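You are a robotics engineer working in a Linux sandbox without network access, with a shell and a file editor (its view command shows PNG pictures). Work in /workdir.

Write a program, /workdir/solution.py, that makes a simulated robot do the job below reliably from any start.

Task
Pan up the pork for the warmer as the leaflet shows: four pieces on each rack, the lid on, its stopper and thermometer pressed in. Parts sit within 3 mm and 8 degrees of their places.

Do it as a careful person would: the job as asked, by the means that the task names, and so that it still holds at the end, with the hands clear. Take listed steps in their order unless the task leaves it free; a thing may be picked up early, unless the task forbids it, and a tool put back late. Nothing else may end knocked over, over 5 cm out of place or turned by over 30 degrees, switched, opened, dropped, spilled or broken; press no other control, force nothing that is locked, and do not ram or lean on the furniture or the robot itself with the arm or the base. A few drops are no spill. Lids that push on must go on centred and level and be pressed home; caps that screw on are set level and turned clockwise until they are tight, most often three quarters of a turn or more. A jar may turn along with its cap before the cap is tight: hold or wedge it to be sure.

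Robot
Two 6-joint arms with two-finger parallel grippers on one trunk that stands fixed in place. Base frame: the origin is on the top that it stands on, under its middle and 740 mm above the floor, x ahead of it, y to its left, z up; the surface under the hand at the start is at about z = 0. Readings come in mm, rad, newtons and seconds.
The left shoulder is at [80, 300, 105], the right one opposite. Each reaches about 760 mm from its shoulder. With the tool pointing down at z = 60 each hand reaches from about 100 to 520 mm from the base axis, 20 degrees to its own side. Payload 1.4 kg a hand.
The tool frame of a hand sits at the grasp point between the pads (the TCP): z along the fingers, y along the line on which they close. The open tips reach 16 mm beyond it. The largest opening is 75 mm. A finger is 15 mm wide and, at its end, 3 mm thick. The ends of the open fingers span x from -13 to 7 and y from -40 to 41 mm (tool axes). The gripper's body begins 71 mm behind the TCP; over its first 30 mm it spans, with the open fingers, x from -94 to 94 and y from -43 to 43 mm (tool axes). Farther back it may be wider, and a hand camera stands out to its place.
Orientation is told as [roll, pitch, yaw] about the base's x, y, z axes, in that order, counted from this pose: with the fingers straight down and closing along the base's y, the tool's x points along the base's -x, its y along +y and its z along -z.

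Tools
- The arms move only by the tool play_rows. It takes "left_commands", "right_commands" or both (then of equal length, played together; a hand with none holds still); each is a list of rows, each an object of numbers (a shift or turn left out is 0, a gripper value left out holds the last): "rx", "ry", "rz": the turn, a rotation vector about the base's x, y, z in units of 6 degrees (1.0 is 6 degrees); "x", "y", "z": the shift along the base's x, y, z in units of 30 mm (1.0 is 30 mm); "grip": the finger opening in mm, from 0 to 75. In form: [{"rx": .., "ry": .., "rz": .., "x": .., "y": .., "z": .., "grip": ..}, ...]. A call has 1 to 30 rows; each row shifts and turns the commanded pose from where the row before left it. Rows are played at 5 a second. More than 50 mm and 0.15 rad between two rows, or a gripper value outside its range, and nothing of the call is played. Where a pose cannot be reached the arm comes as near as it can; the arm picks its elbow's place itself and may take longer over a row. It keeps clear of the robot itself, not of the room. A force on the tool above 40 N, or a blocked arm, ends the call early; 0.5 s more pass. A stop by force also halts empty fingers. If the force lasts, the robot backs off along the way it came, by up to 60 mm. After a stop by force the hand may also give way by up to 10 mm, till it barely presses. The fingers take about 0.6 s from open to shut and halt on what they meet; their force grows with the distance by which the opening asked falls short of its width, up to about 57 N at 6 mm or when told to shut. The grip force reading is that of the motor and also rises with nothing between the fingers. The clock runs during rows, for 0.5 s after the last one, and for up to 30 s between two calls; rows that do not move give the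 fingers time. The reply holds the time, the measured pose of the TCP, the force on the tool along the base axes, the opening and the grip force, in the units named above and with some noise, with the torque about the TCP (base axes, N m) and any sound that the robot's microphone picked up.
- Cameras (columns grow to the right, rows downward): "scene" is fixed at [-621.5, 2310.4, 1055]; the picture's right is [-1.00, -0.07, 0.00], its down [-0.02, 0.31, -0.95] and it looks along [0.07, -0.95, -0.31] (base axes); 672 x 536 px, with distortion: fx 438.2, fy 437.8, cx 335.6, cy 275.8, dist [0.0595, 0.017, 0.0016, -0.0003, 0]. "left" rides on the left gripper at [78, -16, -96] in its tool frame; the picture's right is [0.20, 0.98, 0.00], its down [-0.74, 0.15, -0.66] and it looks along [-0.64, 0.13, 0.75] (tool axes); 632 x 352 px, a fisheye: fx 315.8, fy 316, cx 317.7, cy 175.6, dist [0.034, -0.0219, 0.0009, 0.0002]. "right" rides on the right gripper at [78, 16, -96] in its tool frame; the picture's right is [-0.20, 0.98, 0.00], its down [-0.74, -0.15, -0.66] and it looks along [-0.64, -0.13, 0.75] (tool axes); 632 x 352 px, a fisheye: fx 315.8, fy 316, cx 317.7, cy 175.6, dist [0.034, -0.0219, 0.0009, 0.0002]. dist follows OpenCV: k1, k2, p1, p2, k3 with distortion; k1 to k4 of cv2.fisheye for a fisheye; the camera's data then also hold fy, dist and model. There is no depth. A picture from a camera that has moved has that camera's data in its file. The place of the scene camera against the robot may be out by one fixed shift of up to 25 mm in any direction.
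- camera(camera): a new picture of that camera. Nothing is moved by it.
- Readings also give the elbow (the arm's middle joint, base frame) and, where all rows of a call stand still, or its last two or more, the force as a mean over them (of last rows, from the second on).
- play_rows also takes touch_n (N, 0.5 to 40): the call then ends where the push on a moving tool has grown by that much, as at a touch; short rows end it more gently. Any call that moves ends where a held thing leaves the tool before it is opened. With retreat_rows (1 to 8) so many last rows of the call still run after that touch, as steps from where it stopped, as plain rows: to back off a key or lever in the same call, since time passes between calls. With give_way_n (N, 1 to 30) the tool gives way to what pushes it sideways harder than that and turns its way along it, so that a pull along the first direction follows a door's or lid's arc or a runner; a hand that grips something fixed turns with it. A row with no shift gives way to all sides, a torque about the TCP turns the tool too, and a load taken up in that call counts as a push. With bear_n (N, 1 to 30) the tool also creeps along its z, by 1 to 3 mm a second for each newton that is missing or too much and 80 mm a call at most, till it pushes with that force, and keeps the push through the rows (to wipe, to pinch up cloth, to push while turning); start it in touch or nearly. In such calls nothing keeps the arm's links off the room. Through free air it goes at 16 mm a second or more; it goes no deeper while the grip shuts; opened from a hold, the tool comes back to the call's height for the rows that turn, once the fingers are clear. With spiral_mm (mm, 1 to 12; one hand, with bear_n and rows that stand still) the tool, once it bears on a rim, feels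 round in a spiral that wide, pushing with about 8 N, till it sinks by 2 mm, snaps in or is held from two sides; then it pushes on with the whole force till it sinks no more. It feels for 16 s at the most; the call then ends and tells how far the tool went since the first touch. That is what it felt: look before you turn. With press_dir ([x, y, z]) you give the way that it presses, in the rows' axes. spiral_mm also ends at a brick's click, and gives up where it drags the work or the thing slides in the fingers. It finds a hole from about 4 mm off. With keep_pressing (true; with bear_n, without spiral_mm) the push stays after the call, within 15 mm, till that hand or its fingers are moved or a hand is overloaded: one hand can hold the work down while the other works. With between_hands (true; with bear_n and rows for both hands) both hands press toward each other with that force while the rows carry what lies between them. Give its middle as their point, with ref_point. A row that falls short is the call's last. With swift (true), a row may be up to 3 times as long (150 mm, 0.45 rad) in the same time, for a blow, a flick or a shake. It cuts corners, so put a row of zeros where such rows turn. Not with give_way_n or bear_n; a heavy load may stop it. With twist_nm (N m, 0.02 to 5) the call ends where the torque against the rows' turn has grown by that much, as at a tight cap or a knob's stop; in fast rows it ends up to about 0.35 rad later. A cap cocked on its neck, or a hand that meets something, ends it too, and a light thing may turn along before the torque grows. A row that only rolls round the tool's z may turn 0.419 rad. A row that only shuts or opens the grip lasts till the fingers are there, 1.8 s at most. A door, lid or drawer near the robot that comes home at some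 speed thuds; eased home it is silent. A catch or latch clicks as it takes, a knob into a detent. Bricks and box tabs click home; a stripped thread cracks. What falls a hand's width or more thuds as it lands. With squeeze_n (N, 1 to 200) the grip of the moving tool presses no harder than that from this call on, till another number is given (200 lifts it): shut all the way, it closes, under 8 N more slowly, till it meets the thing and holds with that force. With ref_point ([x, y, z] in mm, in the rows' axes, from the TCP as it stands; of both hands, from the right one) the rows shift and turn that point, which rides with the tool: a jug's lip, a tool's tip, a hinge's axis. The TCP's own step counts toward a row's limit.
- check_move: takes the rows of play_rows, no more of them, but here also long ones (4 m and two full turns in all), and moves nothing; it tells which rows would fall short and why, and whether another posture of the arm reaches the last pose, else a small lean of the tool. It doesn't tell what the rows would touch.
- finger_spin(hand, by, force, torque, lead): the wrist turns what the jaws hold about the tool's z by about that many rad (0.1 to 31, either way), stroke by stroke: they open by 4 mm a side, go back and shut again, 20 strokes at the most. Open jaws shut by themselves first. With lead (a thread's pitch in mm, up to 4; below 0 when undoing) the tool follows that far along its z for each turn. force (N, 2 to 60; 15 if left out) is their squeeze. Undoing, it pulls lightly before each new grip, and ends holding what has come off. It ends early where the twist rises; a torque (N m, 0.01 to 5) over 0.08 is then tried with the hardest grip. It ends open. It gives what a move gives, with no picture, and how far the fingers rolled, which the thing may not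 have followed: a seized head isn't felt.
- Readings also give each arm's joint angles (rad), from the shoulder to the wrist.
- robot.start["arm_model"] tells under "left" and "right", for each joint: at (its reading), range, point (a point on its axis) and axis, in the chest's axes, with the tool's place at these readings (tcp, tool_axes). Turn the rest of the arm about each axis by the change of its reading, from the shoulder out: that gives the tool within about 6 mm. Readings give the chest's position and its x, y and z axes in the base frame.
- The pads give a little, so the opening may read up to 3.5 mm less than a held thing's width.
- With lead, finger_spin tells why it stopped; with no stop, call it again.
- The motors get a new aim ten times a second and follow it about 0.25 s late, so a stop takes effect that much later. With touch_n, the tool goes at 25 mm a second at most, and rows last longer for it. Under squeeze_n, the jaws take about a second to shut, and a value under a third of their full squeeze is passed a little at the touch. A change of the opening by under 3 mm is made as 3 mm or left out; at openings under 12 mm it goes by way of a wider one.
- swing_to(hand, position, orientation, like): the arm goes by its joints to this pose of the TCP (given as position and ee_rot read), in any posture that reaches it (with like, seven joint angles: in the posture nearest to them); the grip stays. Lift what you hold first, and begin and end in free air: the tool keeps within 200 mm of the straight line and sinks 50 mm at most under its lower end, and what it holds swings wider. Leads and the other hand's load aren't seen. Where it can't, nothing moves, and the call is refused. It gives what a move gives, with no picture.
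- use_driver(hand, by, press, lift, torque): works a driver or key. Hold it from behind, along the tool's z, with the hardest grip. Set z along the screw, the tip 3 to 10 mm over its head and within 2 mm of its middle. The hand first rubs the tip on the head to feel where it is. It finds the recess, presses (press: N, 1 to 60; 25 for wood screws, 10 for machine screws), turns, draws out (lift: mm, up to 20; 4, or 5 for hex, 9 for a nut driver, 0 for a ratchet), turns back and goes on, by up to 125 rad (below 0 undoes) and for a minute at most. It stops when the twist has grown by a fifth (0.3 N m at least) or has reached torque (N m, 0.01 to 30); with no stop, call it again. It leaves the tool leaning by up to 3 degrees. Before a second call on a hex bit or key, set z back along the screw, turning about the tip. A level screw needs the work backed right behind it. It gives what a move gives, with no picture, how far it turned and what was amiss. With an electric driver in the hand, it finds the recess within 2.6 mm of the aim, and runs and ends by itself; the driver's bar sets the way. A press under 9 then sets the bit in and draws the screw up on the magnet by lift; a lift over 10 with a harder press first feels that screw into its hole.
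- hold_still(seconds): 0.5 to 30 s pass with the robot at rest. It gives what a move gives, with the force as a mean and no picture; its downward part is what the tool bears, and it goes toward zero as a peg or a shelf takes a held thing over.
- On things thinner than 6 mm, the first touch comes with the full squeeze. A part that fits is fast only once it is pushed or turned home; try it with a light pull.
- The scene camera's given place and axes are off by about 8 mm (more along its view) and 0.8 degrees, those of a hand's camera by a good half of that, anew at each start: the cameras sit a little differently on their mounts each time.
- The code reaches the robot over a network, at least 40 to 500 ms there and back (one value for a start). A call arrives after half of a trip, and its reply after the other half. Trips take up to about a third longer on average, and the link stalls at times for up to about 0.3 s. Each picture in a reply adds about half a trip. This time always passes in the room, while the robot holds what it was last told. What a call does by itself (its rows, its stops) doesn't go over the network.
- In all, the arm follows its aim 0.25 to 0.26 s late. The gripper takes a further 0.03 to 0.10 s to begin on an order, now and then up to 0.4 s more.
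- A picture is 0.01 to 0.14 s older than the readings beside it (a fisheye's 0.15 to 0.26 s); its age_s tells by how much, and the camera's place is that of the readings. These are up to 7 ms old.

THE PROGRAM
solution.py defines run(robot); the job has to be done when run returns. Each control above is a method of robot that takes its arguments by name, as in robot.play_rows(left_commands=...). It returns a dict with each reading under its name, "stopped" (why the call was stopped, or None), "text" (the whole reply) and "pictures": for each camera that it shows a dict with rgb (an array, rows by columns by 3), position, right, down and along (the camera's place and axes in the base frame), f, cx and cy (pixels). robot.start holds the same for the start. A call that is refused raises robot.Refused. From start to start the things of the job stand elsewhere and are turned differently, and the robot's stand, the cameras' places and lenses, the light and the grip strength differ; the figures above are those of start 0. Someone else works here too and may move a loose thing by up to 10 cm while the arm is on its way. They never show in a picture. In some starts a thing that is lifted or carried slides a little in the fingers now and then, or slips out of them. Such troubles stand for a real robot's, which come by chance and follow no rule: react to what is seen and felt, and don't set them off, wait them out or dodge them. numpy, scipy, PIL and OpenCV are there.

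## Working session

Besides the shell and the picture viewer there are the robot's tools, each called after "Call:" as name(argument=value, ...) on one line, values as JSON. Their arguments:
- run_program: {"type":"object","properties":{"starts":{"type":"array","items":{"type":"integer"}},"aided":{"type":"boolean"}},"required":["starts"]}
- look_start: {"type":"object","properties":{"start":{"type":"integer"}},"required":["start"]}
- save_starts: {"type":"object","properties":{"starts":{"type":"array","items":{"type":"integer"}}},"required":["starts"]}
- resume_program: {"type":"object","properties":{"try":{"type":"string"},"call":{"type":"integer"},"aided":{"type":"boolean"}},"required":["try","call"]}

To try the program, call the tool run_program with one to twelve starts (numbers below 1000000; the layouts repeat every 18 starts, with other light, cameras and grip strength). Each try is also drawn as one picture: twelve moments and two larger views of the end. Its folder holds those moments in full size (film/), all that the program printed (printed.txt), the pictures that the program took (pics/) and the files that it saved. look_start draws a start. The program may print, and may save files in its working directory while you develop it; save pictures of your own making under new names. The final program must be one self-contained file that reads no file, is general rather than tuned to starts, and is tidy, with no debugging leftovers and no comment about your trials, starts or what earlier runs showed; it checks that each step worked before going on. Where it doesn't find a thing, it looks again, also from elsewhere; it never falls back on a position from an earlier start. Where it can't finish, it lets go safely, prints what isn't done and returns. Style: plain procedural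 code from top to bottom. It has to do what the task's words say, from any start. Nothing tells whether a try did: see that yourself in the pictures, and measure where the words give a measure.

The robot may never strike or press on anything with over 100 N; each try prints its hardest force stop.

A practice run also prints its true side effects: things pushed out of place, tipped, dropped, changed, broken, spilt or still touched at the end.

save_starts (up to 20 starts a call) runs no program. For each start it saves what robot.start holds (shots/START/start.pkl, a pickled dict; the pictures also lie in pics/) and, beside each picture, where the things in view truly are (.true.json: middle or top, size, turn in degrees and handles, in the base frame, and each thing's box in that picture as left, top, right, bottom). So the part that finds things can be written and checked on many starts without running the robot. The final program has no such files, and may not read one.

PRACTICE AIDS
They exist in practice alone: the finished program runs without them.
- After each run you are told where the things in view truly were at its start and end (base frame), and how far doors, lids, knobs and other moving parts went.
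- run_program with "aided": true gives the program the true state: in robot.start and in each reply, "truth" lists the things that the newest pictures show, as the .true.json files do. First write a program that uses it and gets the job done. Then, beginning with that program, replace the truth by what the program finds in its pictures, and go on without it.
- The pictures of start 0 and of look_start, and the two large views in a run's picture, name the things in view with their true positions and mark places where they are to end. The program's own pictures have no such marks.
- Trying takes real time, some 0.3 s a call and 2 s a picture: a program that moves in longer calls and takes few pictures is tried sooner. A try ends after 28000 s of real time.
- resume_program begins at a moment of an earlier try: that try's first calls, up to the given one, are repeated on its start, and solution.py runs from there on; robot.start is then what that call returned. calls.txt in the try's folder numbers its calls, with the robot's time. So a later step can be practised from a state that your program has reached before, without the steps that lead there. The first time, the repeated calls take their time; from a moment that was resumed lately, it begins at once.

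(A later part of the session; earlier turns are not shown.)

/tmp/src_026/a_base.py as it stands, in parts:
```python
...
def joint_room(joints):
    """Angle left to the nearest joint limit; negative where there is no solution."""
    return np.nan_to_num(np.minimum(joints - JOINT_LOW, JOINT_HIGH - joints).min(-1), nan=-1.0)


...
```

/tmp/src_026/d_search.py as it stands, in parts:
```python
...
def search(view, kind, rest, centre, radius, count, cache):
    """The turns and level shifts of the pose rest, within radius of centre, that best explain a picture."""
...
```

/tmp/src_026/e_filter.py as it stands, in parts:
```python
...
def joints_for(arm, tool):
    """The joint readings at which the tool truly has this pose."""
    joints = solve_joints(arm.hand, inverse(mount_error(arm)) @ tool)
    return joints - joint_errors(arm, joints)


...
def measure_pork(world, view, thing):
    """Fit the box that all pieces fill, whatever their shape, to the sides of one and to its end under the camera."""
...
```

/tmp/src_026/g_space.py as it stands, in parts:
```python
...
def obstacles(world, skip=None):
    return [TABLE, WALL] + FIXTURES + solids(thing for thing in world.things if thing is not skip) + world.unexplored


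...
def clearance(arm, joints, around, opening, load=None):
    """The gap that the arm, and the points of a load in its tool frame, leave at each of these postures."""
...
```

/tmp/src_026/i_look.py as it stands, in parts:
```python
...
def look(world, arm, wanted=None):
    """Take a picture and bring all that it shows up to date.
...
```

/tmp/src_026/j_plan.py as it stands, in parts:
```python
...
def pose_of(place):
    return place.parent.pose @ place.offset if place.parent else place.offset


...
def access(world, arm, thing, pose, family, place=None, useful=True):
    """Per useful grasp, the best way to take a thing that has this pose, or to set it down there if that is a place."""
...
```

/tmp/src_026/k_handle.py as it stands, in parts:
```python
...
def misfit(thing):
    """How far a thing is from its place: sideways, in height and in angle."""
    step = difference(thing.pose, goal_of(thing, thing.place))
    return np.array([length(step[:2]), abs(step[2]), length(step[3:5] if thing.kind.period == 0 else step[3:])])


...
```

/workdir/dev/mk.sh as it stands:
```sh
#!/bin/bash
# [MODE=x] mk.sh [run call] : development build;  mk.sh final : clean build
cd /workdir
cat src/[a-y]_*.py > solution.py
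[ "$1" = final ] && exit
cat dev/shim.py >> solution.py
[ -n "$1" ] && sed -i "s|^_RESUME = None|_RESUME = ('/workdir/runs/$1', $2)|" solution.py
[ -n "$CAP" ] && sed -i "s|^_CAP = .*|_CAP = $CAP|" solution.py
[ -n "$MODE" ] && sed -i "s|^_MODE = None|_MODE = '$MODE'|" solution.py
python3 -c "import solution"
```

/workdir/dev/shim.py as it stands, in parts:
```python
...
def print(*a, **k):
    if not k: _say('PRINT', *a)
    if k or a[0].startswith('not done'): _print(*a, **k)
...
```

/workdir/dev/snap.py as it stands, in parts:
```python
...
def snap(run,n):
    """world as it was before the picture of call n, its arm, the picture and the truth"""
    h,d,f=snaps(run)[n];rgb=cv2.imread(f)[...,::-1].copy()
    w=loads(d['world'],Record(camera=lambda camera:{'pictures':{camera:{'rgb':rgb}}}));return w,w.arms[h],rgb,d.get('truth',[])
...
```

```bash
cd /workdir; grep -n "thermometer" runs/027_start206/dev.txt | cut -c1-220 | head -5; tail -60 runs/027_start206/dev.txt | cut -c1-230 | head -48
```

```text
18:[42 79s]     thermometer [ 569. -187.    3.] 0 err [-0.2 -1.1  2.5] yaw -0.0 tilt 6/0
584:[768 1389s]   look the:1.0/0.52/3 | thermometer True err [ 0.2 -0.7  1.3] yaw -0.0 tilt 6/0
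585:[770 1392s]   look the:1.0/0.37/4 hol:0.4/0.76/0 | thermometer True err [ 0.1 -0.3  1.2] yaw -0.0 tilt 6/0
586:[770 1392s]   REST thermometer err [ 0.3 -0.2  1.1] yaw -0.0 tilt 5/0
587:[770 1392s] INSPECT thermometer 16 no truth => err [ 0.3 -0.2  1.1] yaw -0.0 tilt 5/0
[736 1330s]   look gra:0.7/0.66/5 lid!:0.4/0.23/3 sto:1.0/0.92/1 | stopper True err [1.2 0.1 0.3] yaw -0.0 tilt 0/0
[739 1334s]   look gra:0.6/0.47/1 sto:1.0/0.93/0 | None
[739 1334s]   settle 0  [0.6 0.2 0.1] [0.6 0.2 0.1] 0.6 deg None
[740 1336s]   grip (0, 200) 15.2 56.4
[744 1345s]   held True [-0.4 -0.2  0.5] [ 0.2 -0.2 -0.2] err [-0.4 -0.7  0.3] yaw -0.0 tilt 0/1
[744 1345s]   look lid:0.7/0.77/5 | None
[745 1347s]   settle 1  [ 2.6 -0.7  3.9] [-0.4  0.2 -0.6] 0.4 deg [0.4, -0.4, 0.6]
[747 1349s]   held True [ 0.7 -0.  -0.5] [ 0.  1. -0.] err [ 0.1 -0.1  0.2] yaw -0.0 tilt 2/2
[747 1349s]   look lid:0.6/0.62/2 | None
[748 1351s]   settle 1  [-1.2  1.2 -0.4] [-0.1  0.2 -0.2] 0.2 deg [0.2, -0.6, 0.8]
[754 1359s]   TEXT None | ['heard: snap'] [[0.9, -0.1, 15.9]]
[755 1361s] PRESS True calls 6 from z 127.5 moved [-0.5  0.  -1.8]
[756 1362s]   grip (31,) 31.0 0.0
[759 1366s]   look lid:0.5/0.74/2 sto:1.0/0.92/1 | stopper True err [0.1 0.6 1. ] yaw -0.0 tilt 0/0
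[759 1366s] PLACED stopper [0.8 0.4 0.6] TRUE off [-0.5 -0.2] z [125.0, 154.0] yaw -62 tilt 0
[761 1370s]   look lid:0.7/0.55/5 | lid True err [-0.5 -0.2 -0.4] yaw -0.5 tilt 1/0
[763 1374s]   look gra:0.5/0.65/2 lid:0.6/0.61/3 sto:0.9/0.92/1 | lid True err [-0.3 -0.3 -0.5] yaw -0.5 tilt 1/0
[763 1374s] INSPECT lid 4 err [-0.6 -0.  -0.4] yaw -0.4 tilt 1/0 => err [-0.3 -0.3 -0.5] yaw -0.5 tilt 1/0 [2.5 0.  0.9] TRUE off [ 2. -0.] z [55.0, 168.0] yaw 1 tilt 0
[765 1379s]   look lid:0.5/0.64/3 sto:1.0/0.97/3 | stopper True err [-0.6 -0.4  0.6] yaw -0.0 tilt 0/0
[765 1379s] INSPECT stopper 15 err [0.2 0.5 1.2] yaw -0.0 tilt 0/0 => err [-0.6 -0.4  0.6] yaw -0.0 tilt 0/0 [0.4 0.1 0.9] TRUE off [-0.5 -0.4] z [125.0, 154.0] yaw -61 tilt 0
[768 1389s]   look the:1.0/0.52/3 | thermometer True err [ 0.2 -0.7  1.3] yaw -0.0 tilt 6/0
[770 1392s]   look the:1.0/0.37/4 hol:0.4/0.76/0 | thermometer True err [ 0.1 -0.3  1.2] yaw -0.0 tilt 6/0
[770 1392s]   REST thermometer err [ 0.3 -0.2  1.1] yaw -0.0 tilt 5/0
[770 1392s] INSPECT thermometer 16 no truth => err [ 0.3 -0.2  1.1] yaw -0.0 tilt 5/0
[770 1392s] PLAN right thermometer 16 [ 569. -186.    1.] -> [289. 184. 112.]  cost 2.1 lean 38 tilt -5 true 0 cpu 190
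[772 1403s]   look gra:0.6/0.57/10 the:1.0/0.65/17 hol:0.8/0.44/3 | thermometer True err [-0.2 -0.2  1.2] yaw -0.0 tilt 5/0
[775 1408s]   look gra:0.4/0.58/6 the:1.0/0.57/24 hol:0.7/0.53/11 | None
[775 1408s]   settle 0  [0.6 0.9 0.6] [0.6 0.9 0.6] 0.3 deg None
[776 1410s]   grip (0, 200) 40.5 55.7
[779 1416s]   TEXT stopped in row 7 (right hand): the held thing left the tool; the commanded pose is now the measured one | [] [[0.4, -0.4, -0.3]]
[779 1416s] PRINT setback: the right arm was stopped: stopped in row 7 (right hand): the held thing left the tool; the commanded pose is now the measured one
[780 1417s] PRINT setback: the right arm was stopped: stopped in row 7 (right hand): the held thing left the tool; the commanded pose is now the measured one
[780 1417s] RECOVER <run_path>.Setback: the right arm was stopped: stopped in row 7 (right hand): the held thing left the tool; the commanded pose is now the measured one
[782 1420s]   grip (58,) 57.5 0.1
[784 1423s]   FOLLOW thermometer 16 True [-29.7 -62.6  25.1] err [  33.9 -166.9   10.8] yaw -0.0 tilt 76/180
[784 1423s]   look gra:0.2/0.81/3 the!:1.0/0.05/7 hol:0.7/0.60/3 the:1.0/0.46/15 | thermometer True err [  33.9 -166.9   10.8] yaw -0.0 tilt 76/180
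[786 1427s]   FOLLOW thermometer 16 True [145.8  34.   12.7] err [-2.4 -0.4 -0.2] yaw 0.0 tilt 179/180
[786 1427s]   look the!:0.7/0.04/12 hol:0.6/0.75/3 the:1.0/0.61/0 | thermometer True err [-2.4 -0.4 -0.2] yaw 0.0 tilt 179/180
[786 1427s]   REST thermometer err [-2.4 -0.4 -0.3] yaw 0.0 tilt 179/180
[786 1427s] INSPECT thermometer 16 err [-33.2 141.4   0. ] yaw -0.0 tilt 0/0 => err [-2.4 -0.4 -0.3] yaw 0.0 tilt 179/180
[786 1427s] CLEARING thermometer 0
[786 1427s] CLEARING thermometer 0
[786 1427s] CLEARING thermometer 0
[786 1427s] CLEARING thermometer 0
[786 1427s] CLEARING thermometer 0
[786 1427s] CLEARING thermometer 0
[786 1427s] PRINT low rack on the pan: off by 0.6 mm and 0 degrees
[786 1427s] PRINT tall rack on the pan: off by 0.7 mm and 0 degrees
```

```bash
cd /workdir; cat > dev/np1.py <<'E'
from snap import *
import sys,time
np.set_printoptions(precision=1,suppress=True,linewidth=220)
def world_after(run,n,name=None,idx=None):
    w,a,rgb,T=snap(run,n);t=w.things[idx] if idx is not None else [t for t in w.things if t.kind.name==name][0]
    v=look(w,a,t);return w,t,v,T,rgb
if __name__=='__main__':
    w,t,v,T,rgb=world_after('027_start206',786,'thermometer');print(t.pose,[u for u in T if 'therm' in u['name']],w.table)
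    cv2.imwrite('/workdir/v/a.jpg',rgb[...,::-1])
    for i,f in enumerate(t.kind.families):
        for arm in w.arms.values():
            way=access(w,arm,t,t.pose,f);print(i,arm.hand,np.isfinite(way.costs).sum(),way.costs.min())
    arm=w.arms['right'];f=t.kind.families[4];tools=t.pose@t.kind.turns[:,None]@f.poses
    lean=np.degrees(np.arccos(-tools[...,2,2]));J=joints_for(arm,tools);room=joint_room(J)
    ok=room>0.03;print('reach',ok.sum(),lean[ok].min(),lean[ok].max())
    gap=clearance(arm,J[ok],obstacles(w,t),f.opening)
    for lo in range(30,100,6):
        m=(lean[ok]>=lo)&(lean[ok]<lo+6)
        if m.any(): print(lo,m.sum(),gap[m].max())
    w,t,v,T,rgb=world_after('027_start108',612,idx=7);measure_pork(w,v,t);print(misfit(t))
    for i,f in enumerate(t.kind.families):
        for arm in w.arms.values():
            a=access(w,arm,t,t.pose,f);b=access(w,arm,t,pose_of(t.place),f,t.place);c=access(w,arm,t,t.pose,f,t.place)
            print(i,arm.hand,'take',np.isfinite(a.costs).sum(),'give',np.isfinite(b.costs).sum(),'take like give',np.isfinite(c.costs).sum())
E
dev/mk.sh final; OMP_NUM_THREADS=1 python3 dev/np1.py
```

```text
[[  1.    0.    0.  652.6]
 [  0.   -1.   -0.  -71.6]
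 [  0.    0.   -1.   37.8]
 [  0.    0.    0.    1. ]] [{'name': 'pan thermometer', 'centre': [661.0, -69.0, 19.0], 'size': [42.0, 42.0, 38.0], 'yaw': -35.0, 'tilt': 180, 'foot_top_z': [0.0, 39.0]}] [[   0.  -360.3]
 [ 748.   822.2]]
0 left 0 inf
0 right 0 inf
1 left 0 inf
1 right 0 inf
2 left 0 inf
2 right 0 inf
3 left 0 inf
3 right 0 inf
4 left 0 inf
4 right 3 2.2650107527334553
reach 231 39.63867537825272 106.0034357983167
36 3 1.0940648459726063
42 12 0.9592798597756442
48 17 -5.610406382911208
54 21 -20.821635679841506
60 22 -35.86336440672687
66 23 -50.569515515215386
72 25 -64.77881117582291
78 24 -78.47529708390417
84 24 -91.67910416677307
90 24 -102.91042942746455
96 24 -113.66047501875451
[2.6 0.2 0. ]
0 left take 0 give 0 take like give 0
0 right take 0 give 0 take like give 0
1 left take 2 give 0 take like give 2
1 right take 0 give 0 take like give 0
2 left take 1 give 0 take like give 1
2 right take 0 give 0 take like give 0
```

View /workdir/v/a.jpg

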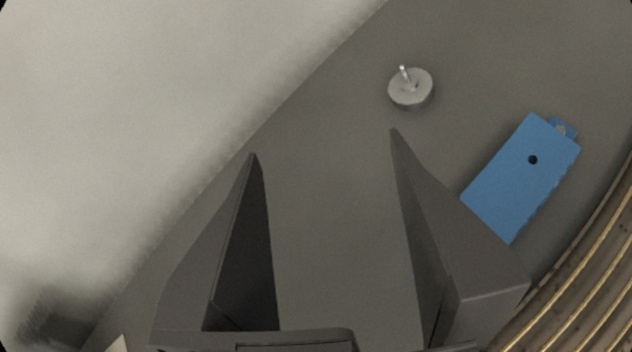

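```bash
cd /workdir; grep -A12 "PLAN left lid" runs/025_start90/dev.txt runs/027_start109/dev.txt runs/024_start72/dev.txt | cut -c6-200 | grep -v "look"; for s in 104 200 205 206; do awk '/PLAN/{p=$0} /grip \(0/{g=$0} /TEXT.*left the tool/{print substr($0,1,60), "<<", substr(p,1,130), g}' runs/027_start$s/dev.txt; done; grep -h "grip (0, 200)" runs/027_start{104,108,109,200,205,206}/dev.txt | awk '{printf "%s/%s ",$6,$7}'
```

```text
025_start90/dev.txt:[733 1084s] PLAN left lid 4 [619. 202.   0.] -> [306. 318.  55.]  cost 1.9 lean 44 tilt 35 true 0 cpu 135
025_start90/dev.txt-[739 1098s]   settle 1  [-1.3 -0.3 -2.1] [-0.3 -1.   0.2] 0.3 deg [-1.0, 0.2, 0.6]
025_start90/dev.txt-[740 1100s]   grip (0, 200) 11.5 56.9
025_start90/dev.txt-[744 1108s]   held True [1.2 0.8 0.7] [-0.1 -0.2  0.4] err [-2.5 -1.5 -1.2] yaw 0.0 tilt 1/1
025_start90/dev.txt-[744 1108s]   settle 0  [ 1.1 -0.2 -0.2] [ 1.1 -0.2 -0.2] 1.3 deg None
025_start90/dev.txt-[746 1110s]   held True [-0.4 -0.1  0.5] [ 0.1 -0.2  0.1] err [-3.5 -1.5 -0.1] yaw -0.2 tilt 0/1
025_start90/dev.txt-[747 1112s]   settle 1  [ 1.3 -0.8 -0.1] [-0.  -0.2 -0.1] 0.1 deg [0.5, 0.1, -5.2]
025_start90/dev.txt-[751 1117s]   settle 3  [-1.   0.5  0.4] [-0.2  0.1 -0.2] 0.1 deg [-0.4, 1.0, -5.8]
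025_start90/dev.txt-[752 1118s]   grip (44,) 43.7 0.1

027_start109/dev.txt:[691 1068s] PLAN left lid 4 [597. 307.   1.] -> [318. 250.  55.]  cost 1.9 lean 39 tilt 28 true 0 cpu 127
027_start109/dev.txt-[701 1094s]   settle 5  [ 1.6 -0.9 -0.3] [-0.1  0.4 -1.5] 0.1 deg [-0.2, 0.3, -0.8]
027_start109/dev.txt-[702 1095s]   grip (0, 200) 11.8 50.8
027_start109/dev.txt-[707 1115s]   held True [0.1 0.6 0.1] [ 0.3 -0.7  0.8] err [ 0.1 -0.1 -0.7] yaw -1.2 tilt 1/0
027_start109/dev.txt-[707 1115s]   settle 0  [0.3 1.3 4.1] [0.3 1.3 4.1] 1.8 deg None
027_start109/dev.txt-[709 1118s]   held True [ 0.8  0.  -0.5] [0.  0.4 0.1] err [ 0.  -0.7 -1.4] yaw -1.2 tilt 0/1
027_start109/dev.txt-[714 1124s]   settle 5  [0.9 1.3 1.6] [-0.  -0.1  0.3] 0.1 deg [0.3, -0.5, -5.3]
027_start109/dev.txt-[717 1128s]   settle 2  [-0.8 -0.   1.2] [0.3 0.4 0.1] 0.5 deg [0.7, 0.2, -3.7]
027_start109/dev.txt-[718 1129s]   grip (44,) 43.7 0.2

024_start72/dev.txt:[609 1012s] PLAN left lid 4 [616. 201.   0.] -> [303. 316.  55.]  cost 1.9 lean 44 tilt 35 true 0 cpu 118
024_start72/dev.txt-[615 1028s]   settle 1  [-0.7  1.   2.6] [-0.2 -1.1 -1.5] 0.4 deg [-1.5, 0.1, 0.1]
024_start72/dev.txt-[616 1029s]   grip (0, 200) 11.7 57.1
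024_start72/dev.txt-[620 1038s]   held True [ 0.3  1.1 -0.2] [-0.1 -0.2  0.8] err [-0.2 -2.4  0.2] yaw -0.3 tilt 2/1
024_start72/dev.txt-[620 1038s]   FOLLOW pan 0 False [0. 0. 0.] err [-2.1  0.2 -0.1] yaw -0.2 tilt 0/0
024_start72/dev.txt-[620 1038s]   settle 0  [ 0.4 -1.9 -0.7] [ 0.4 -1.9 -0.7] 1.9 deg None
024_start72/dev.txt-[622 1041s]   held True [-0.6 -0.1  0.8] [ 0.  -0.2 -0. ] err [-1.6 -2.8 -1.3] yaw -0.7 tilt 0/0
024_start72/dev.txt-[627 1048s]   settle 5  [ 0.6 -1.2 -0.2] [-0.5  1.  -0.4] 0.2 deg [-1.0, 0.8, -4.6]
024_start72/dev.txt-[631 1053s]   settle 3  [1.4 0.1 2.9] [ 0.3  0.1 -0.5] 0.2 deg [0.0, 0.7, -4.9]
[318 520s]   TEXT stopped in row 5 (left hand): the held thi << [308 503s] PLAN left tall rack 3 [390. 524.  -0.] -> [272. 194.   4.]  cost 0.3 lean 16 tilt 0 true 0 cpu 84 [315 515s]   grip (0, 200) 3.5 54.1
[671 1364s]   TEXT stopped in row 6 (right hand): the held t << [663 1342s] PLAN right thermometer 16 [ 563. -146.    1.] -> [222. 160. 111.]  cost 1.1 lean 28 tilt -3 true 0 cpu 201 [669 1361s]   grip (0, 200) 40.3 53.9
[932 1656s]   TEXT stopped in row 13 (right hand): the held  << [922 1635s] PLAN right stopper 15 [594. -45.   1.] -> [330. 184. 126.]  cost 2.9 lean 42 tilt -0 true 0 cpu 276 [929 1649s]   grip (0, 200) 15.3 57.0
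[779 1416s]   TEXT stopped in row 7 (right hand): the held t << [770 1392s] PLAN right thermometer 16 [ 569. -186.    1.] -> [289. 184. 112.]  cost 2.1 lean 38 tilt -5 true 0 cpu 190 [776 1410s]   grip (0, 200) 40.5 55.7
3.5/53.8 3.5/54.5 3.5/54.1 3.5/54.3 11.7/54.1 15.4/54.0 40.3/53.9 3.4/56.9 3.6/56.8 3.7/50.6 3.7/50.6 3.7/51.7 3.7/50.9 11.8/50.8 15.5/50.7 40.7/51.5 3.5/54.2 3.5/53.9 11.5/54.1 15.4/53.9 40.3/53.9 11.0/53.9 40.5/54.5 3.4/57.1 3.6/57.0 11.5/57.3 11.5/57.0 15.3/57.0 15.1/56.6 15.3/56.5 40.0/56.7 3.5/56.1 3.5/55.5 11.5/56.0 15.2/55.7 15.2/56.4 40.5/55.7 
```

```bash
cd /workdir; for f in runs/*/dev.txt; do awk -v r=$f '/PLAN/{p=$0} /TEXT.*left the tool/{split(p,a," "); print substr(r,6,12), $1,$2,$7, "<<", a[4],a[5],a[6]}' $f; done; ls runs/*/dev.txt | wc -l; cat runs/*/dev.txt | grep PLAN | awk '{print $5}' | sort | uniq -c; echo; grep -h "track True" runs/02[1457]_*/dev.txt | sed 's/.*True \[\(.*\)\] \(-*[0-9]*\) err.*/\1 \2/' | awk '{d=sqrt($1*$1+$2*$2); if(d>3.5||$3>8||$3<-8) n++; t++} END{print n,t}'
```

```text
007_start15/ [330 466s] 5 << right pork 8
009_start3/d [738 1151s] 4 << left lid 4
009_start3/d [755 1180s] 11 << left lid 4
009_start5/d [258 448s] 6 << left tall rack
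010_start3/d [57 124s] 6 << left lid 4
014_start22/ [638 1282s] 11 << left stopper 15
014_start31/ [131 250s] 4 << left low rack
015_start21/ [163 308s] 8 << tip right [
015_start23/ [322 627s] 4 << tip left [143.
015_start27/ [337 598s] 5 << tip left [352.
015_start34/ [124 284s] 4 << tip left [239.
016_start52/ [56 125s] 6 << left low rack
017_start48/ [137 292s] 4 << left stopper 15
021_start55/ [54 126s] 3 << left low rack
021_start55/ [845 1458s] 6 << left thermometer 16
024_start71/ [57 132s] 7 << left low rack
025_start90/ [391 565s] 6 << left tall rack
027_start104 [318 520s] 5 << left tall rack
027_start200 [671 1364s] 6 << right thermometer 16
027_start205 [932 1656s] 13 << right stopper 15
027_start206 [779 1416s] 7 << right thermometer 16
124
     44 left
    188 lid
    128 low
   1699 pork
     81 right
    204 stopper
    156 tall
    268 thermometer

32 1533
```

```bash
cd /workdir; for f in runs/0{17,18,19,20,21,24,25,27}_*/dev.txt; do awk -v r=$f '/PLAN/{p=$0;first=1} /(track|held) (True|False)/{s=$0; sub(/.*(True|False) \[/,"",s); gsub(/\]/," ",s); gsub(/\[/," ",s); split(s,a," "); if($0~/track/){d=sqrt(a[1]^2+a[2]^2); an=a[3]} else {d=sqrt(a[1]^2+a[2]^2+a[3]^2); an=a[5]}; if((d>3.2||an>7||an<-7||$0~/False/)&&first&&p!~/TIP/){split(p,b," "); print substr(r,6,12), substr($0,1,120), "<<", b[4],b[5]; first=0}}' $f; done
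```

```text
017_start37/ [181 322s]   held True [ 3.9 -0.  -2.2] [ 0.   8.4 -0. ] err [ 2.  -2.1 -1.7] yaw -0.0 tilt 8/11 << left thermometer
017_start37/ [246 395s]   held False [0. 0. 0.] [0. 0. 0.] err [ 2.4 -3.7 -1.7] yaw -0.0 tilt 0/2 << left thermometer
017_start37/ [316 469s]   held False [0. 0. 0.] [0. 0. 0.] err [ 2.3 -4.7 -2.5] yaw -0.0 tilt 0/1 << left thermometer
017_start48/ [58 137s]   held False [0. 0. 0.] [0. 0. 0.] err [-0.6 -0.4 -1.8] yaw 0.3 tilt 1/1 << left lid
018_start36/ [55 139s]   held False [0. 0. 0.] [0. 0. 0.] err [-1.7 -1.8  2.5] yaw 0.1 tilt 2/2 << left lid
018_start42/ [94 227s]   held True [-3.2 -0.  -1.2] [ 0.  -0.6 -0.1] err [-0.4 -0.4  1.9] yaw -0.0 tilt 0/1 << right stopper
019_start39/ [18 280s]   held False [0. 0. 0.] [0. 0. 0.] err [3.4 3.4 2.5] yaw 0.0 tilt 55/62 << right thermometer
020_start37/ [60 143s]   held True [ 1.4 -1.6  6.3] [ 1.  -0.8 -0.2] err [-2.  -2.4 -1.2] yaw -0.7 tilt 1/2 << left lid
020_start37/ [115 238s]   held False [0. 0. 0.] [0. 0. 0.] err [-320.4  218.   155.7] yaw -0.0 tilt 1/0 << right stopper
020_start37/ [247 455s]   held False [0. 0. 0.] [0. 0. 0.] err [-82.  302.3 154.9] yaw -0.0 tilt 0/0 << left thermometer
020_start40/ [161 336s]   held False [0. 0. 0.] [0. 0. 0.] no truth << right thermometer
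020_start40/ [262 534s]   held True [ 3.6 -0.2 -0.3] [ 0.1  3.2 -0. ] err [-2.5 -3.4 -1.5] yaw -0.0 tilt 3/0 << right thermometer
020_start44/ [92 223s]   held False [0. 0. 0.] [0. 0. 0.] err [404.5 259.1  50.4] yaw 0.0 tilt 0/105 << right stopper
020_start48/ [55 140s]   held True [-2.4  3.3  7.2] [-2.5 -1.5 -0.7] err [-0.2  2.3 -2. ] yaw 0.5 tilt 2/2 << left lid
020_start48/ [97 210s]   held False [0. 0. 0.] [0. 0. 0.] err [-96.3 396.  156.8] yaw 0.0 tilt 0/0 << left stopper
021_start54/ [304 558s]   track True [-1.8  3. ] -1 err [ 3.6 -1.2 -2.2] yaw 0.3 tilt 1/4 << left pork
021_start54/ [435 757s]   held True [-1.3  0.4  8.2] [-0.2 -2.1  0.1] err [-3.1 -1.1 -0.4] yaw -0.1 tilt 2/1 << left tall
021_start54/ [691 1198s]   track False [-0.  0.] 0 err [ 1.4 -2.5  0.9] yaw -1.0 tilt 0/1 << left pork
021_start54/ [968 1627s]   held False [0. 0. 0.] [0. 0. 0.] err [-4.5  0.9  3.4] yaw 0.7 tilt 1/1 << left lid
021_start55/ [179 316s]   track True [1.  3.5] -2 err [ 2.3 -5.3 -0.2] yaw 0.3 tilt 1/2 << left pork
021_start55/ [472 802s]   track True [1.8 3.2] -1 err [ 0.3 -4.   0.7] yaw -0.5 tilt 2/178 << left pork
021_start56/ [644 1135s]   held True [-3.5 -0.4 -1.1] [ 0.4 -1.5 -0.5] err [ 3.6 -1.6  0.5] yaw 0.0 tilt 1/1 << right stopper
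021_start57/ [217 386s]   track False [0. 0.] 0 err [-0.1  0.7  1.4] yaw 0.1 tilt 0/0 << right pork
021_start57/ [439 883s]   held False [0. 0. 0.] [0. 0. 0.] err [-0.7 -0.1 -0.9] yaw 0.2 tilt 1/1 << left tall
021_start57/ [880 1632s]   held True [-0.8 -2.9 -3.2] [ 6.5 -5.  -0.1] err [ 1.1 -0.5 -1.2] yaw -0.0 tilt 61/64 << right thermometer
021_start57/ [939 1736s]   held True [ 1.3 -0.1  8.7] [-0.1  7.5  0.7] err [-0.   2.6  0.2] yaw -0.0 tilt 7/6 << left thermometer
021_start59/ [206 378s]   track True [4.2 1.3] -3 err [-1.1 -0.7  1.4] yaw -0.4 tilt 3/3 << left pork
021_start61/ [235 384s]   track True [1.2 3. ] -4 err [-0.8  0.  -1.2] yaw -0.1 tilt 1/1 << left pork
021_start61/ [454 697s]   track True [4.2 3. ] -2 err [1.9 0.5 0. ] yaw -0.3 tilt 2/3 << right pork
021_start64/ [683 1485s]   track True [3.5 2. ] -4 err [-0.8 -1.2  1.6] yaw -0.8 tilt 4/7 << left pork
021_start65/ [57 132s]   held True [-0.9 -0.4  5.5] [-0.1 -0.5 -0.2] err [ 1.1  2.5 -0. ] yaw 0.3 tilt 1/1 << left low
021_start65/ [704 1133s]   held False [0. 0. 0.] [0. 0. 0.] err [-2.  -1.1  4.1] yaw 0.9 tilt 1/1 << right lid
024_start66/ [336 638s]   held False [0. 0. 0.] [0. 0. 0.] err [-2.9  0.7  0. ] yaw -0.7 tilt 0/1 << left tall
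024_start69/ [424 718s]   track True [-3.5  2.8] -8 err [ 5.4 -0.6 -0.5] yaw -0.4 tilt 8/3 << left pork
024_start69/ [610 992s]   held True [-1.9 -2.5 -2.9] [ 1.7 -1.3 -0.5] err [-1.   3.2 -1.1] yaw 0.1 tilt 3/3 << left lid
024_start70/ [823 1432s]   held False [0. 0. 0.] [0. 0. 0.] err [ 0.8 -0.8 -1.8] yaw -0.0 tilt 1/1 << left thermometer
024_start71/ [663 1084s]   held True [0.9 0.1 5. ] [ 0.2 12.2  1.6] err [-0.4 -4.6 -4.8] yaw 0.0 tilt 12/1 << right stopper
024_start72/ [497 852s]   track False [-0.  0.] 0 err [ 1.  -1.6  1.2] yaw -0.5 tilt 1/1 << left pork
024_start73/ [654 1213s]   track False [0. 0.] 0 err [  3.4  -1.6 -12.6] yaw -0.6 tilt 1/2 << left pork
024_start73/ [717 1324s]   track True [ 2.5 -0.5] -18 err [-2.9 -2.1 -8.7] yaw -0.1 tilt 17/30 << left pork
024_start73/ [802 1490s]   track True [-3.5 -1.3] 0 err [5.7 0.8 2.1] yaw 1.6 tilt 1/5 << right pork
024_start79/ [212 365s]   track False [0.7 0.7] 1 err [ 1.4 -0.4  0.1] yaw -1.3 tilt 0/2 << right pork
024_start79/ [919 1464s]   held False [0. 0. 0.] [0. 0. 0.] err [-4.1 -0.5 -0.3] yaw -0.3 tilt 1/0 << left lid
024_start81/ [56 132s]   held True [-2.4 -0.   3.6] [-0.  -1.3 -0.1] err [0.6 1.2 0.6] yaw 0.1 tilt 2/1 << left low
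024_start81/ [176 313s]   track True [3. 3.] -8 err [ 0.4 -0.7  0.4] yaw 0.4 tilt 9/9 << right pork
024_start81/ [514 827s]   track True [1.8 4.6] -4 err [0.7 0.2 2.3] yaw 0.5 tilt 3/3 << right pork
024_start81/ [1058 1718s]   held False [0. 0. 0.] [0. 0. 0.] err [ 0.9 -0.9 -1. ] yaw 0.3 tilt 1/0 << left lid
025_start75/ [706 1176s]   held True [ 1.   2.2 -3.6] [-5.8 -2.5 -0.4] err [ 2.  -0.5 -0.1] yaw 0.0 tilt 60/64 << right thermometer
025_start76/ [120 252s]   track True [0.5 3.5] -2 err [ 0.8 -0.4 -0.4] yaw 0.1 tilt 1/1 << left pork
025_start90/ [407 595s]   held False [0. 0. 0.] [0. 0. 0.] err [-2.5  1.  -1.3] yaw -0.1 tilt 1/1 << left tall
025_start90/ [611 925s]   track False [0. 0.] 0 err [-1.2  1.8  1.3] yaw -0.6 tilt 1/8 << left pork
025_start91/ [165 298s]   track False [-0.7 -0.2] -1 err [ 1.  -0.8 -0. ] yaw 0.2 tilt 0/1 << left pork
025_start91/ [266 461s]   held True [1.4 0.3 3. ] [-0.2 -0.1 -0. ] err [0.3 0.7 0. ] yaw -0.2 tilt 1/1 << left tall
025_start91/ [383 674s]   track True [3.6 2. ] 6 err [-4.4 -0.1 -4.8] yaw 0.3 tilt 6/3 << right pork
025_start97/ [174 310s]   track False [ 0.5 -0.5] 0 err [-0.8 -1.4  0.3] yaw -0.6 tilt 0/0 << right pork
025_start97/ [633 997s]   held False [0. 0. 0.] [0. 0. 0.] err [-5.2 -0.7 -0.1] yaw -0.2 tilt 1/0 << left lid
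027_start109 [175 301s]   track False [-0.5  1. ] 0 err [ 0.8  0.4 -0.7] yaw 0.0 tilt 1/1 << right pork
027_start201 [177 343s]   track False [0. 0.] 0 err [-1.   0.8  0. ] yaw 0.0 tilt 1/1 << right pork
027_start203 [151 284s]   track False [1.7 0.2] 2 err [ 4.   0.8 -1.8] yaw 0.8 tilt 0/3 << left pork
027_start203 [370 615s]   track True [0.7 3.5] -3 err [ 0.1 -1.1 -0.9] yaw -0.1 tilt 3/4 << left pork
027_start205 [140 284s]   track True [0.2 3.5] -4 err [-0.9  0.3 -2. ] yaw -0.5 tilt 0/0 << left pork
027_start205 [171 337s]   track False [2.9 0.5] 3 err [-3.   0.  -1.6] yaw -1.0 tilt 0/4 << right pork
027_start206 [354 626s]   track True [-2.   2.5] -3 err [-2.4 -0.8 -0.4] yaw -0.1 tilt 2/4 << left pork
027_start206 [683 1214s]   held True [3.4 3.8 9.1] [-2.5  0.1  0.4] err [ 0.8  1.2 -0.8] yaw -0.7 tilt 2/2 << left lid
027_start207 [81 172s]   held True [-0.8  0.2  3.9] [-0.3 -3.2 -0.1] err [ 1.1 -0.   0. ] yaw 0.5 tilt 4/4 << left low
027_start208 [537 895s]   track True [-1.4  3.2] -1 err [ 3.9 -0.3 -4.1] yaw -0.3 tilt 2/128 << right pork
```

```bash
cd /workdir; cat > dev/cor.py <<'E'
import re,glob,sys,numpy as np
tot=0
for d in sorted(sum([glob.glob(f'/workdir/runs/{p}_*') for p in sys.argv[1:]],[])):
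    last={};L=open(d+'/dev.txt').read().split('\n')
    for i,l in enumerate(L):
        m=re.search(r'INSPECT (.*?) (\d+) .*\[([^\[]*)\] TRUE off \[(.*?)\]',l)
        if m: last[int(m[2])]=(i,[float(x) for x in m[3].split()],np.hypot(*[float(x) for x in m[4].split()]))
        m=re.search(r'PLAN (\w+) (.*?) (\d+) \[(.*?)\] -> \[(.*?)\]',l)
        if m:
            a,b=[np.array([float(x) for x in s.split()]) for s in (m[4],m[5])];k=int(m[3])
            if np.linalg.norm(a-b)<15 and k in last:
                j,own,tr=last[k];between=sum('PLAN' in x for x in L[j:i])
                nxt=next((x for x in L[i:] if re.search(f'INSPECT .*? {k} .*TRUE',x)),'');n=re.search(r'\[([^\[]*)\] TRUE off \[(.*?)\]',nxt)
                print(d[-12:],l[:12],m[2],k,'own',own,'true %.1f'%tr,'now %.1f'%np.linalg.norm((a-b)[:2]),'REOPENED' if between else '', '=> own %s true %.1f'%(n[1],np.hypot(*[float(x) for x in n[2].split()])) if n else '')
E
python3 dev/cor.py 025 027 | cut -c1-150
```

```text
/025_start74 [73 153s] PL low rack 2 own [1.6, 0.4, 0.4] true 2.2 now 1.4  => own 1.6 0.4 0.4 true 2.0
/025_start74 [100 198s] P low rack 2 own [1.6, 0.4, 0.4] true 2.0 now 1.4  => own 0.9 0.1 0.4 true 1.0
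/025_start74 [334 582s] P pork 8 own [3.7, 0.1, 0.1] true 3.2 now 3.0  => own 1.  0.  0.1 true 1.0
/025_start74 [563 939s] P pork 11 own [1.5, 0.0, 0.2] true 2.4 now 1.4  => own 1.1 0.1 0.1 true 1.6
/025_start74 [587 972s] P pork 9 own [1.1, 0.3, 0.3] true 1.9 now 1.0 REOPENED => own 0.9 0.2 0.1 true 2.0
/025_start74 [616 1012s]  pork 12 own [2.2, 0.1, 0.1] true 1.6 now 1.4  => own 0.7 0.1 0.1 true 0.3
/025_start74 [632 1032s]  pork 9 own [0.9, 0.2, 0.1] true 2.0 now 2.0 REOPENED => own 3.  0.1 0.3 true 2.9
/025_start74 [658 1065s]  pork 9 own [3.0, 0.1, 0.3] true 2.9 now 2.2  => own 1.3 0.1 0.  true 0.9
/025_start74 [688 1103s]  pork 14 own [2.5, 0.4, 0.2] true 1.7 now 2.0  => own 1.6 0.  0.1 true 1.1
/025_start75 [238 420s] P pork 12 own [4.1, 0.1, 0.3] true 2.9 now 4.0  => own 0.7 0.1 0.1 true 1.2
/025_start75 [512 842s] P pork 9 own [4.9, 0.1, 0.0] true 3.6 now 4.5  => own 1.3 0.  0.2 true 0.9
/025_start75 [535 874s] P pork 8 own [0.5, 0.1, 0.3] true 1.2 now 1.0 REOPENED => own 2.1 0.2 0.1 true 1.3
/025_start75 [561 908s] P pork 8 own [2.1, 0.2, 0.1] true 1.3 now 2.8  => own 1.7 0.1 0.2 true 1.2
/025_start75 [590 948s] P pork 10 own [1.9, 0.4, 0.1] true 1.2 now 2.0  => own 0.5 0.1 0.3 true 1.3
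/025_start76 [200 384s] P pork 12 own [1.8, 0.2, 0.1] true 1.4 now 2.0  => own 1.4 0.1 0.1 true 1.5
/025_start76 [222 418s] P pork 9 own [1.4, 0.1, 0.0] true 0.3 now 1.4 REOPENED => own 0.7 0.  0.1 true 0.7
/025_start76 [252 464s] P pork 14 own [2.2, 0.2, 0.0] true 2.7 now 2.2  => own 1. 0. 0. true 1.7
/025_start76 [502 909s] P pork 7 own [2.8, 0.2, 0.2] true 2.6 now 3.2  => own 0.5 0.2 0.1 true 0.5
/025_start76 [538 961s] P pork 13 own [3.3, 0.4, 0.2] true 2.3 now 3.0  => own 3.1 0.1 0.2 true 2.1
/025_start76 [557 991s] P pork 8 own [0.8, 0.3, 0.1] true 1.2 now 2.0 REOPENED => own 0.3 0.  0.1 true 1.7
/025_start76 [586 1032s]  pork 13 own [3.1, 0.1, 0.2] true 2.1 now 2.8  => own 0.7 0.1 0.  true 0.5
/025_start76 [682 1225s]  stopper 15 own [0.4, 1.9, 1.1] true 0.9 now 1.0  => own 0.6 0.2 0.6 true 0.5
/025_start77 [204 353s] P pork 8 own [1.3, 0.1, 0.3] true 2.5 now 2.2  => own 0.2 0.2 0.2 true 1.1
/025_start77 [220 373s] P pork 11 own [5.8, 0.3, 0.7] true 6.1 now 5.0 REOPENED => own 0.4 0.1 0.2 true 1.6
/025_start77 [458 734s] P pork 9 own [2.4, 0.2, 0.6] true 1.7 now 2.8  => own 1.3 0.1 0.1 true 0.9
/025_start77 [492 774s] P pork 9 own [1.3, 0.1, 0.1] true 0.9 now 2.0  => own 1.  0.  0.1 true 0.3
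/025_start77 [510 796s] P pork 12 own [1.1, 0.3, 0.2] true 1.6 now 2.0 REOPENED => own 0.9 0.1 0.1 true 0.6
/025_start80 [233 450s] P pork 9 own [1.5, 0.1, 0.1] true 1.7 now 2.2  => own 0.7 0.2 0.2 true 0.9
/025_start80 [265 499s] P pork 12 own [2.7, 0.1, 0.1] true 3.3 now 2.2  => own 0.7 0.  0.  true 0.4
/025_start80 [321 590s] P tall rack 3 own [1.6, 0.4, 0.2] true 2.2 now 1.4  => own 1.2 0.2 0.3 true 1.0
/025_start83 [210 451s] P pork 13 own [1.9, 0.2, 0.2] true 2.2 now 2.0  => own 0.4 0.  0.1 true 1.3
/025_start83 [476 986s] P pork 10 own [1.8, 0.2, 0.3] true 1.2 now 1.4  => own 0.9 0.1 0.  true 0.2
/025_start83 [501 1037s]  pork 7 own [1.0, 0.0, 0.2] true 0.2 now 2.0 REOPENED => own 1.  0.2 0.2 true 0.3
/025_start88 [230 389s] P pork 9 own [1.4, 0.0, 0.0] true 1.0 now 1.4  => own 0.7 0.1 0.  true 0.8
/025_start88 [259 428s] P pork 11 own [3.0, 0.4, 0.2] true 3.4 now 2.2  => own 0.4 0.1 0.1 true 0.8
/025_start88 [589 913s] P pork 7 own [3.4, 0.0, 0.3] true 1.7 now 3.6  => own 0.6 0.1 0.1 true 2.0
/025_start89 [73 160s] PL low rack 2 own [1.9, 0.4, 0.4] true 2.0 now 2.0  => own 1.5 0.1 0.5 true 2.0
/025_start89 [259 429s] P pork 11 own [1.7, 0.3, 0.3] true 0.6 now 2.2  => own 0.4 0.1 0.  true 1.5
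/025_start89 [288 465s] P pork 13 own [2.6, 0.3, 0.2] true 2.1 now 2.8  => own 1.3 0.  0.1 true 1.3
/025_start89 [615 986s] P pork 10 own [1.7, 0.3, 0.3] true 1.4 now 1.4  => own 1.7 0.1 0.2 true 1.1
/025_start89 [637 1017s]  pork 8 own [0.6, 0.3, 0.2] true 0.4 now 2.0 REOPENED => own 0.7 0.  0.1 true 0.3
/025_start89 [666 1055s]  pork 10 own [1.7, 0.1, 0.2] true 1.1 now 1.0  => own 0.9 0.1 0.1 true 0.2
/025_start90 [211 350s] P pork 9 own [2.5, 0.3, 0.2] true 2.4 now 2.2  => own 2.5 0.1 0.1 true 2.0
/025_start90 [232 375s] P pork 9 own [2.5, 0.1, 0.1] true 2.0 now 2.0  => own 1.7 0.  0.2 true 1.6
/025_start90 [257 403s] P pork 11 own [1.5, 0.3, 0.2] true 2.5 now 2.0  => own 1.5 0.  0.1 true 1.4
/025_start90 [286 437s] P pork 9 own [1.7, 0.0, 0.2] true 1.6 now 2.2 REOPENED => own 2.1 0.1 0.2 true 1.2
/025_start90 [308 464s] P pork 13 own [1.5, 0.1, 0.2] true 1.4 now 1.4 REOPENED => own 1.  0.1 0.2 true 1.1
/025_start90 [327 485s] P pork 11 own [1.5, 0.0, 0.1] true 1.4 now 2.2 REOPENED => own 1.1 0.1 0.1 true 2.1
/025_start90 [344 504s] P pork 12 own [1.4, 0.2, 0.3] true 1.1 now 2.0 REOPENED => own 1.1 0.1 0.2 true 1.1
/025_start90 [658 999s] P pork 8 own [1.9, 0.4, 0.1] true 1.3 now 1.4  => own 1.8 0.  0.  true 0.2
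/025_start90 [681 1025s]  pork 8 own [1.8, 0.0, 0.0] true 0.2 now 2.0  => own 2.  0.  0.1 true 1.3
/025_start90 [702 1049s]  pork 8 own [2.0, 0.0, 0.1] true 1.3 now 2.2  => own 1.2 0.  0.  true 0.7
/025_start91 [76 163s] PL low rack 2 own [1.2, 0.2, 0.2] true 1.0 now 2.2  => own 0.5 0.  0.4 true 0.0
/025_start91 [526 900s] P pork 11 own [3.0, 0.0, 0.5] true 1.4 now 3.0  => own 1.9 0.1 0.2 true 1.9
/025_start91 [549 934s] P pork 11 own [1.9, 0.1, 0.2] true 1.9 now 2.2  => own 1.3 0.1 0.1 true 0.6
/025_start91 [575 971s] P pork 13 own [2.9, 0.0, 0.2] true 2.1 now 3.0  => own 0.7 0.  0.2 true 0.5
/025_start91 [592 996s] P pork 11 own [1.3, 0.1, 0.1] true 0.6 now 3.0 REOPENED => own 0.8 0.2 0.1 true 0.5
/025_start91 [627 1043s]  pork 14 own [1.4, 0.2, 0.1] true 1.8 now 1.0  => own 0.3 0.  0.1 true 0.2
/025_start97 [197 342s] P pork 7 own [1.3, 0.1, 0.1] true 2.8 now 1.0  => own 1.1 0.1 0.1 true 0.7
/025_start97 [220 370s] P pork 8 own [3.1, 0.2, 0.2] true 3.1 now 3.0 REOPENED => own 1.1 0.1 0.  true 1.1
/025_start97 [593 902s] P pork 12 own [3.1, 0.3, 0.1] true 3.5 now 3.2  => own 1.3 0.2 0.1 true 0.8
/025_start99 [194 410s] P pork 9 own [1.6, 0.0, 0.2] true 2.1 now 2.2  => own 1.5 0.  0.2 true 1.4
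/025_start99 [461 912s] P pork 11 own [2.5, 0.1, 0.1] true 0.8 now 2.2  => own 1.1 0.  0.2 true 1.3
/025_start99 [478 943s] P pork 10 own [0.9, 0.0, 0.3] true 2.2 now 1.4 REOPENED => own 1.  0.1 0.  true 1.2
027_start104 [76 163s] PL low rack 2 own [0.9, 0.4, 0.2] true 1.0 now 2.2  => own 0.6 0.1 0.5 true 0.0
027_start104 [247 424s] P pork 7 own [3.1, 0.1, 0.1] true 3.1 now 3.0  => own 0.8 0.1 0.3 true 0.7
027_start104 [281 466s] P pork 14 own [2.2, 0.3, 0.1] true 2.6 now 2.2  => own 1.6 0.  0.1 true 2.8
027_start104 [542 874s] P pork 10 own [4.1, 0.5, 0.4] true 4.9 now 4.1  => own 0.8 0.1 0.1 true 2.0
027_start104 [569 909s] P pork 11 own [3.4, 0.5, 0.2] true 2.5 now 3.6  => own 0.6 0.2 0.  true 0.9
027_start108 [229 412s] P pork 8 own [2.9, 0.0, 0.3] true 1.9 now 3.2  => own 1.4 0.  0.1 true 1.9
027_start108 [257 451s] P pork 11 own [1.9, 0.2, 0.3] true 2.1 now 2.0  => own 1.5 0.1 0.1 true 0.9
027_start108 [279 484s] P pork 8 own [1.4, 0.0, 0.1] true 1.9 now 1.4 REOPENED => own 0.9 0.  0.1 true 1.5
027_start108 [303 516s] P pork 11 own [1.5, 0.1, 0.1] true 0.9 now 2.0 REOPENED => own 1.5 0.2 0.1 true 1.6
027_start109 [78 159s] PL low rack 2 own [1.7, 0.3, 0.3] true 2.0 now 1.4  => own 0.9 0.3 0.5 true 1.0
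027_start109 [260 428s] P pork 10 own [2.6, 0.1, 0.2] true 2.0 now 2.0  => own 0.6 0.1 0.1 true 1.2
027_start109 [317 514s] P tall rack 3 own [1.5, 0.6, 0.2] true 1.0 now 1.0  => own 1.3 0.2 0.3 true 1.0
027_start109 [590 942s] P pork 12 own [4.2, 0.0, 0.2] true 1.7 now 4.2  => own 1.3 0.  0.  true 1.7
027_start109 [609 966s] P pork 8 own [0.7, 0.1, 0.1] true 0.7 now 2.2 REOPENED => own 0.3 0.  0.3 true 1.2
027_start109 [639 1003s]  pork 13 own [3.1, 0.1, 0.1] true 2.6 now 3.6  => own 0.5 0.2 0.3 true 0.3
027_start109 [656 1024s]  pork 12 own [1.3, 0.0, 0.0] true 1.7 now 2.2 REOPENED => own 0.7 0.1 0.1 true 1.9
027_start200 [217 468s] P pork 7 own [1.7, 0.1, 0.1] true 0.7 now 2.2  => own 1.1 0.  0.4 true 0.8
027_start200 [451 907s] P pork 8 own [1.3, 0.1, 0.3] true 0.6 now 2.2  => own 1.4 0.1 0.1 true 1.5
027_start200 [476 949s] P pork 13 own [1.7, 0.0, 0.3] true 1.6 now 1.4  => own 1.8 0.2 0.2 true 1.4
027_start200 [497 984s] P pork 13 own [1.8, 0.2, 0.2] true 1.4 now 2.2  => own 1.8 0.2 0.2 true 1.8
027_start200 [523 1027s]  pork 13 own [1.8, 0.2, 0.2] true 1.8 now 2.2  => own 1.5 0.1 0.1 true 1.2
027_start200 [548 1069s]  pork 8 own [1.4, 0.1, 0.1] true 1.5 now 2.2 REOPENED => own 2.3 0.1 0.  true 0.5
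027_start200 [568 1104s]  pork 8 own [2.3, 0.1, 0.0] true 0.5 now 2.0  => own 1.  0.1 0.4 true 0.5
027_start201 [201 384s] P pork 10 own [1.2, 0.1, 0.1] true 1.0 now 1.0  => own 0.4 0.1 0.2 true 0.9
027_start201 [221 413s] P pork 13 own [6.0, 0.2, 0.3] true 6.2 now 6.0 REOPENED => own 0.7 0.2 0.1 true 0.7
027_start201 [479 861s] P pork 8 own [1.9, 0.1, 0.1] true 1.0 now 2.2  => own 2.4 0.1 0.1 true 2.0
027_start201 [501 894s] P pork 8 own [2.4, 0.1, 0.1] true 2.0 now 3.0  => own 0.7 0.1 0.2 true 0.1
027_start201 [527 932s] P pork 9 own [2.3, 0.2, 0.2] true 1.0 now 2.0  => own 0.7 0.2 0.1 true 1.2
027_start202 [207 334s] P pork 14 own [1.5, 0.2, 0.2] true 2.3 now 2.0  => own 0.6 0.1 0.  true 0.9
027_start203 [163 300s] P pork 11 own [4.7, 0.2, 0.1] true 5.2 now 5.4  => own 1.1 0.1 0.2 true 0.4
027_start203 [219 380s] P pork 7 own [1.6, 0.0, 0.2] true 1.6 now 2.2  => own 0.9 0.1 0.  true 0.2
027_start203 [481 787s] P pork 8 own [3.3, 0.2, 0.6] true 1.5 now 3.2  => own 1.6 0.2 0.1 true 1.5
027_start203 [513 828s] P pork 8 own [1.6, 0.2, 0.1] true 1.5 now 2.0  => own 1.2 0.2 0.3 true 1.1
027_start203 [547 873s] P pork 12 own [0.9, 0.3, 0.1] true 0.9 now 2.0 REOPENED => own 0.5 0.  0.1 true 0.9
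027_start204 [246 444s] P pork 7 own [1.7, 0.1, 0.1] true 1.3 now 2.2  => own 0.2 0.1 0.1 true 0.4
027_start205 [191 365s] P pork 8 own [4.7, 0.0, 0.1] true 4.4 now 4.0  => own 1.  0.1 0.2 true 0.4
027_start205 [216 406s] P pork 7 own [2.0, 0.2, 0.3] true 2.3 now 2.0  => own 1.4 0.  0.1 true 1.1
027_start205 [248 451s] P pork 7 own [1.4, 0.0, 0.1] true 1.1 now 2.0  => own 0.8 0.  0.2 true 0.0
027_start205 [706 1203s]  pork 9 own [1.6, 0.1, 0.5] true 2.2 now 1.4  => own 1.3 0.2 0.1 true 1.9
027_start205 [731 1238s]  pork 10 own [1.6, 0.1, 0.2] true 1.4 now 1.4  => own 0.9 0.  0.2 true 0.0
027_start205 [758 1276s]  pork 11 own [2.6, 0.5, 1.1] true 2.0 now 2.2  => own 1.7 0.2 0.1 true 1.3
027_start205 [782 1311s]  pork 9 own [1.3, 0.2, 0.1] true 1.9 now 2.0 REOPENED => own 1.3 0.1 0.2 true 1.0
027_start205 [805 1343s]  pork 11 own [1.7, 0.2, 0.1] true 1.3 now 2.0 REOPENED => own 0.9 0.2 0.3 true 1.1
027_start205 [836 1385s]  pork 14 own [2.2, 0.2, 0.4] true 2.0 now 2.2  => own 0.6 0.  0.1 true 1.4
027_start206 [232 439s] P pork 8 own [1.3, 0.1, 0.4] true 1.3 now 1.4  => own 0.2 0.  0.  true 0.8
027_start206 [251 465s] P pork 9 own [1.8, 0.1, 0.1] true 1.6 now 1.4 REOPENED => own 0.5 0.  0.1 true 0.9
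027_start206 [281 506s] P pork 10 own [3.2, 0.2, 0.1] true 3.5 now 3.0  => own 0.6 0.1 0.4 true 1.4
027_start206 [558 993s] P pork 7 own [1.2, 0.3, 0.1] true 0.6 now 2.0  => own 1.6 0.  0.1 true 0.6
027_start206 [575 1016s]  pork 12 own [1.6, 0.1, 0.1] true 1.6 now 2.2 REOPENED => own 0.9 0.3 0.1 true 0.4
027_start206 [599 1050s]  pork 7 own [1.6, 0.0, 0.1] true 0.6 now 2.8  => own 1.4 0.1 0.  true 0.9
027_start206 [624 1086s]  pork 13 own [1.8, 0.4, 0.1] true 1.5 now 1.4  => own 0.8 0.  0.1 true 1.0
027_start206 [648 1119s]  pork 14 own [3.1, 0.1, 0.2] true 3.5 now 3.6  => own 0.9 0.1 0.2 true 0.8
027_start207 [226 382s] P pork 11 own [1.9, 0.3, 0.1] true 2.2 now 1.4  => own 1.4 0.  0.1 true 1.1
027_start207 [246 405s] P pork 8 own [1.0, 0.3, 0.2] true 0.8 now 2.0 REOPENED => own 1.1 0.1 0.  true 1.3
027_start207 [277 441s] P pork 14 own [1.7, 0.6, 0.1] true 1.4 now 2.2  => own 0.7 0.  0.1 true 1.5
027_start207 [569 870s] P pork 9 own [4.3, 0.0, 0.1] true 3.9 now 4.0  => own 1.9 0.1 0.1 true 1.2
027_start207 [593 900s] P pork 9 own [1.9, 0.1, 0.1] true 1.2 now 2.0  => own 0.3 0.1 0.  true 0.1
027_start207 [622 935s] P pork 12 own [2.5, 0.3, 0.1] true 2.6 now 2.2  => own 1.1 0.1 0.1 true 1.1
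027_start208 [272 484s] P pork 11 own [1.5, 0.1, 0.1] true 1.3 now 1.4  => own 0.6 0.2 0.1 true 1.2
027_start208 [289 505s] P pork 9 own [1.2, 0.2, 0.3] true 0.6 now 1.0 REOPENED => own 0.1 0.  0.4 true 0.5
027_start208 [312 533s] P pork 7 own [1.1, 0.1, 0.3] true 1.0 now 1.4 REOPENED => own 0.7 0.1 0.  true 0.8
027_start208 [704 1162s]  pork 8 own [1.9, 0.1, 0.3] true 1.8 now 2.2  => own 0.5 0.1 0.  true 1.1
027_start208 [736 1204s]  pork 10 own [1.5, 0.1, 0.3] true 1.1 now 2.0  => own 1.5 0.  0.1 true 1.0
027_start208 [765 1241s]  pork 10 own [1.5, 0.0, 0.1] true 1.0 now 2.0  => own 0.3 0.1 0.1 true 1.8
027_start208 [793 1278s]  pork 12 own [1.3, 0.2, 0.2] true 1.1 now 2.0 REOPENED => own 0.8 0.  0.1 true 1.4
027_start208 [817 1310s]  pork 13 own [3.1, 0.3, 0.2] true 3.1 now 2.8 REOPENED => own 2.8 0.2 0.2 true 2.4
027_start208 [842 1343s]  pork 13 own [2.8, 0.2, 0.2] true 2.4 now 3.2  => own 2.9 0.8 2.7 true 1.1
027_start208 [865 1375s]  pork 13 own [2.9, 0.8, 2.7] true 1.1 now 3.2  => own 2.  0.1 0.2 true 0.4
```

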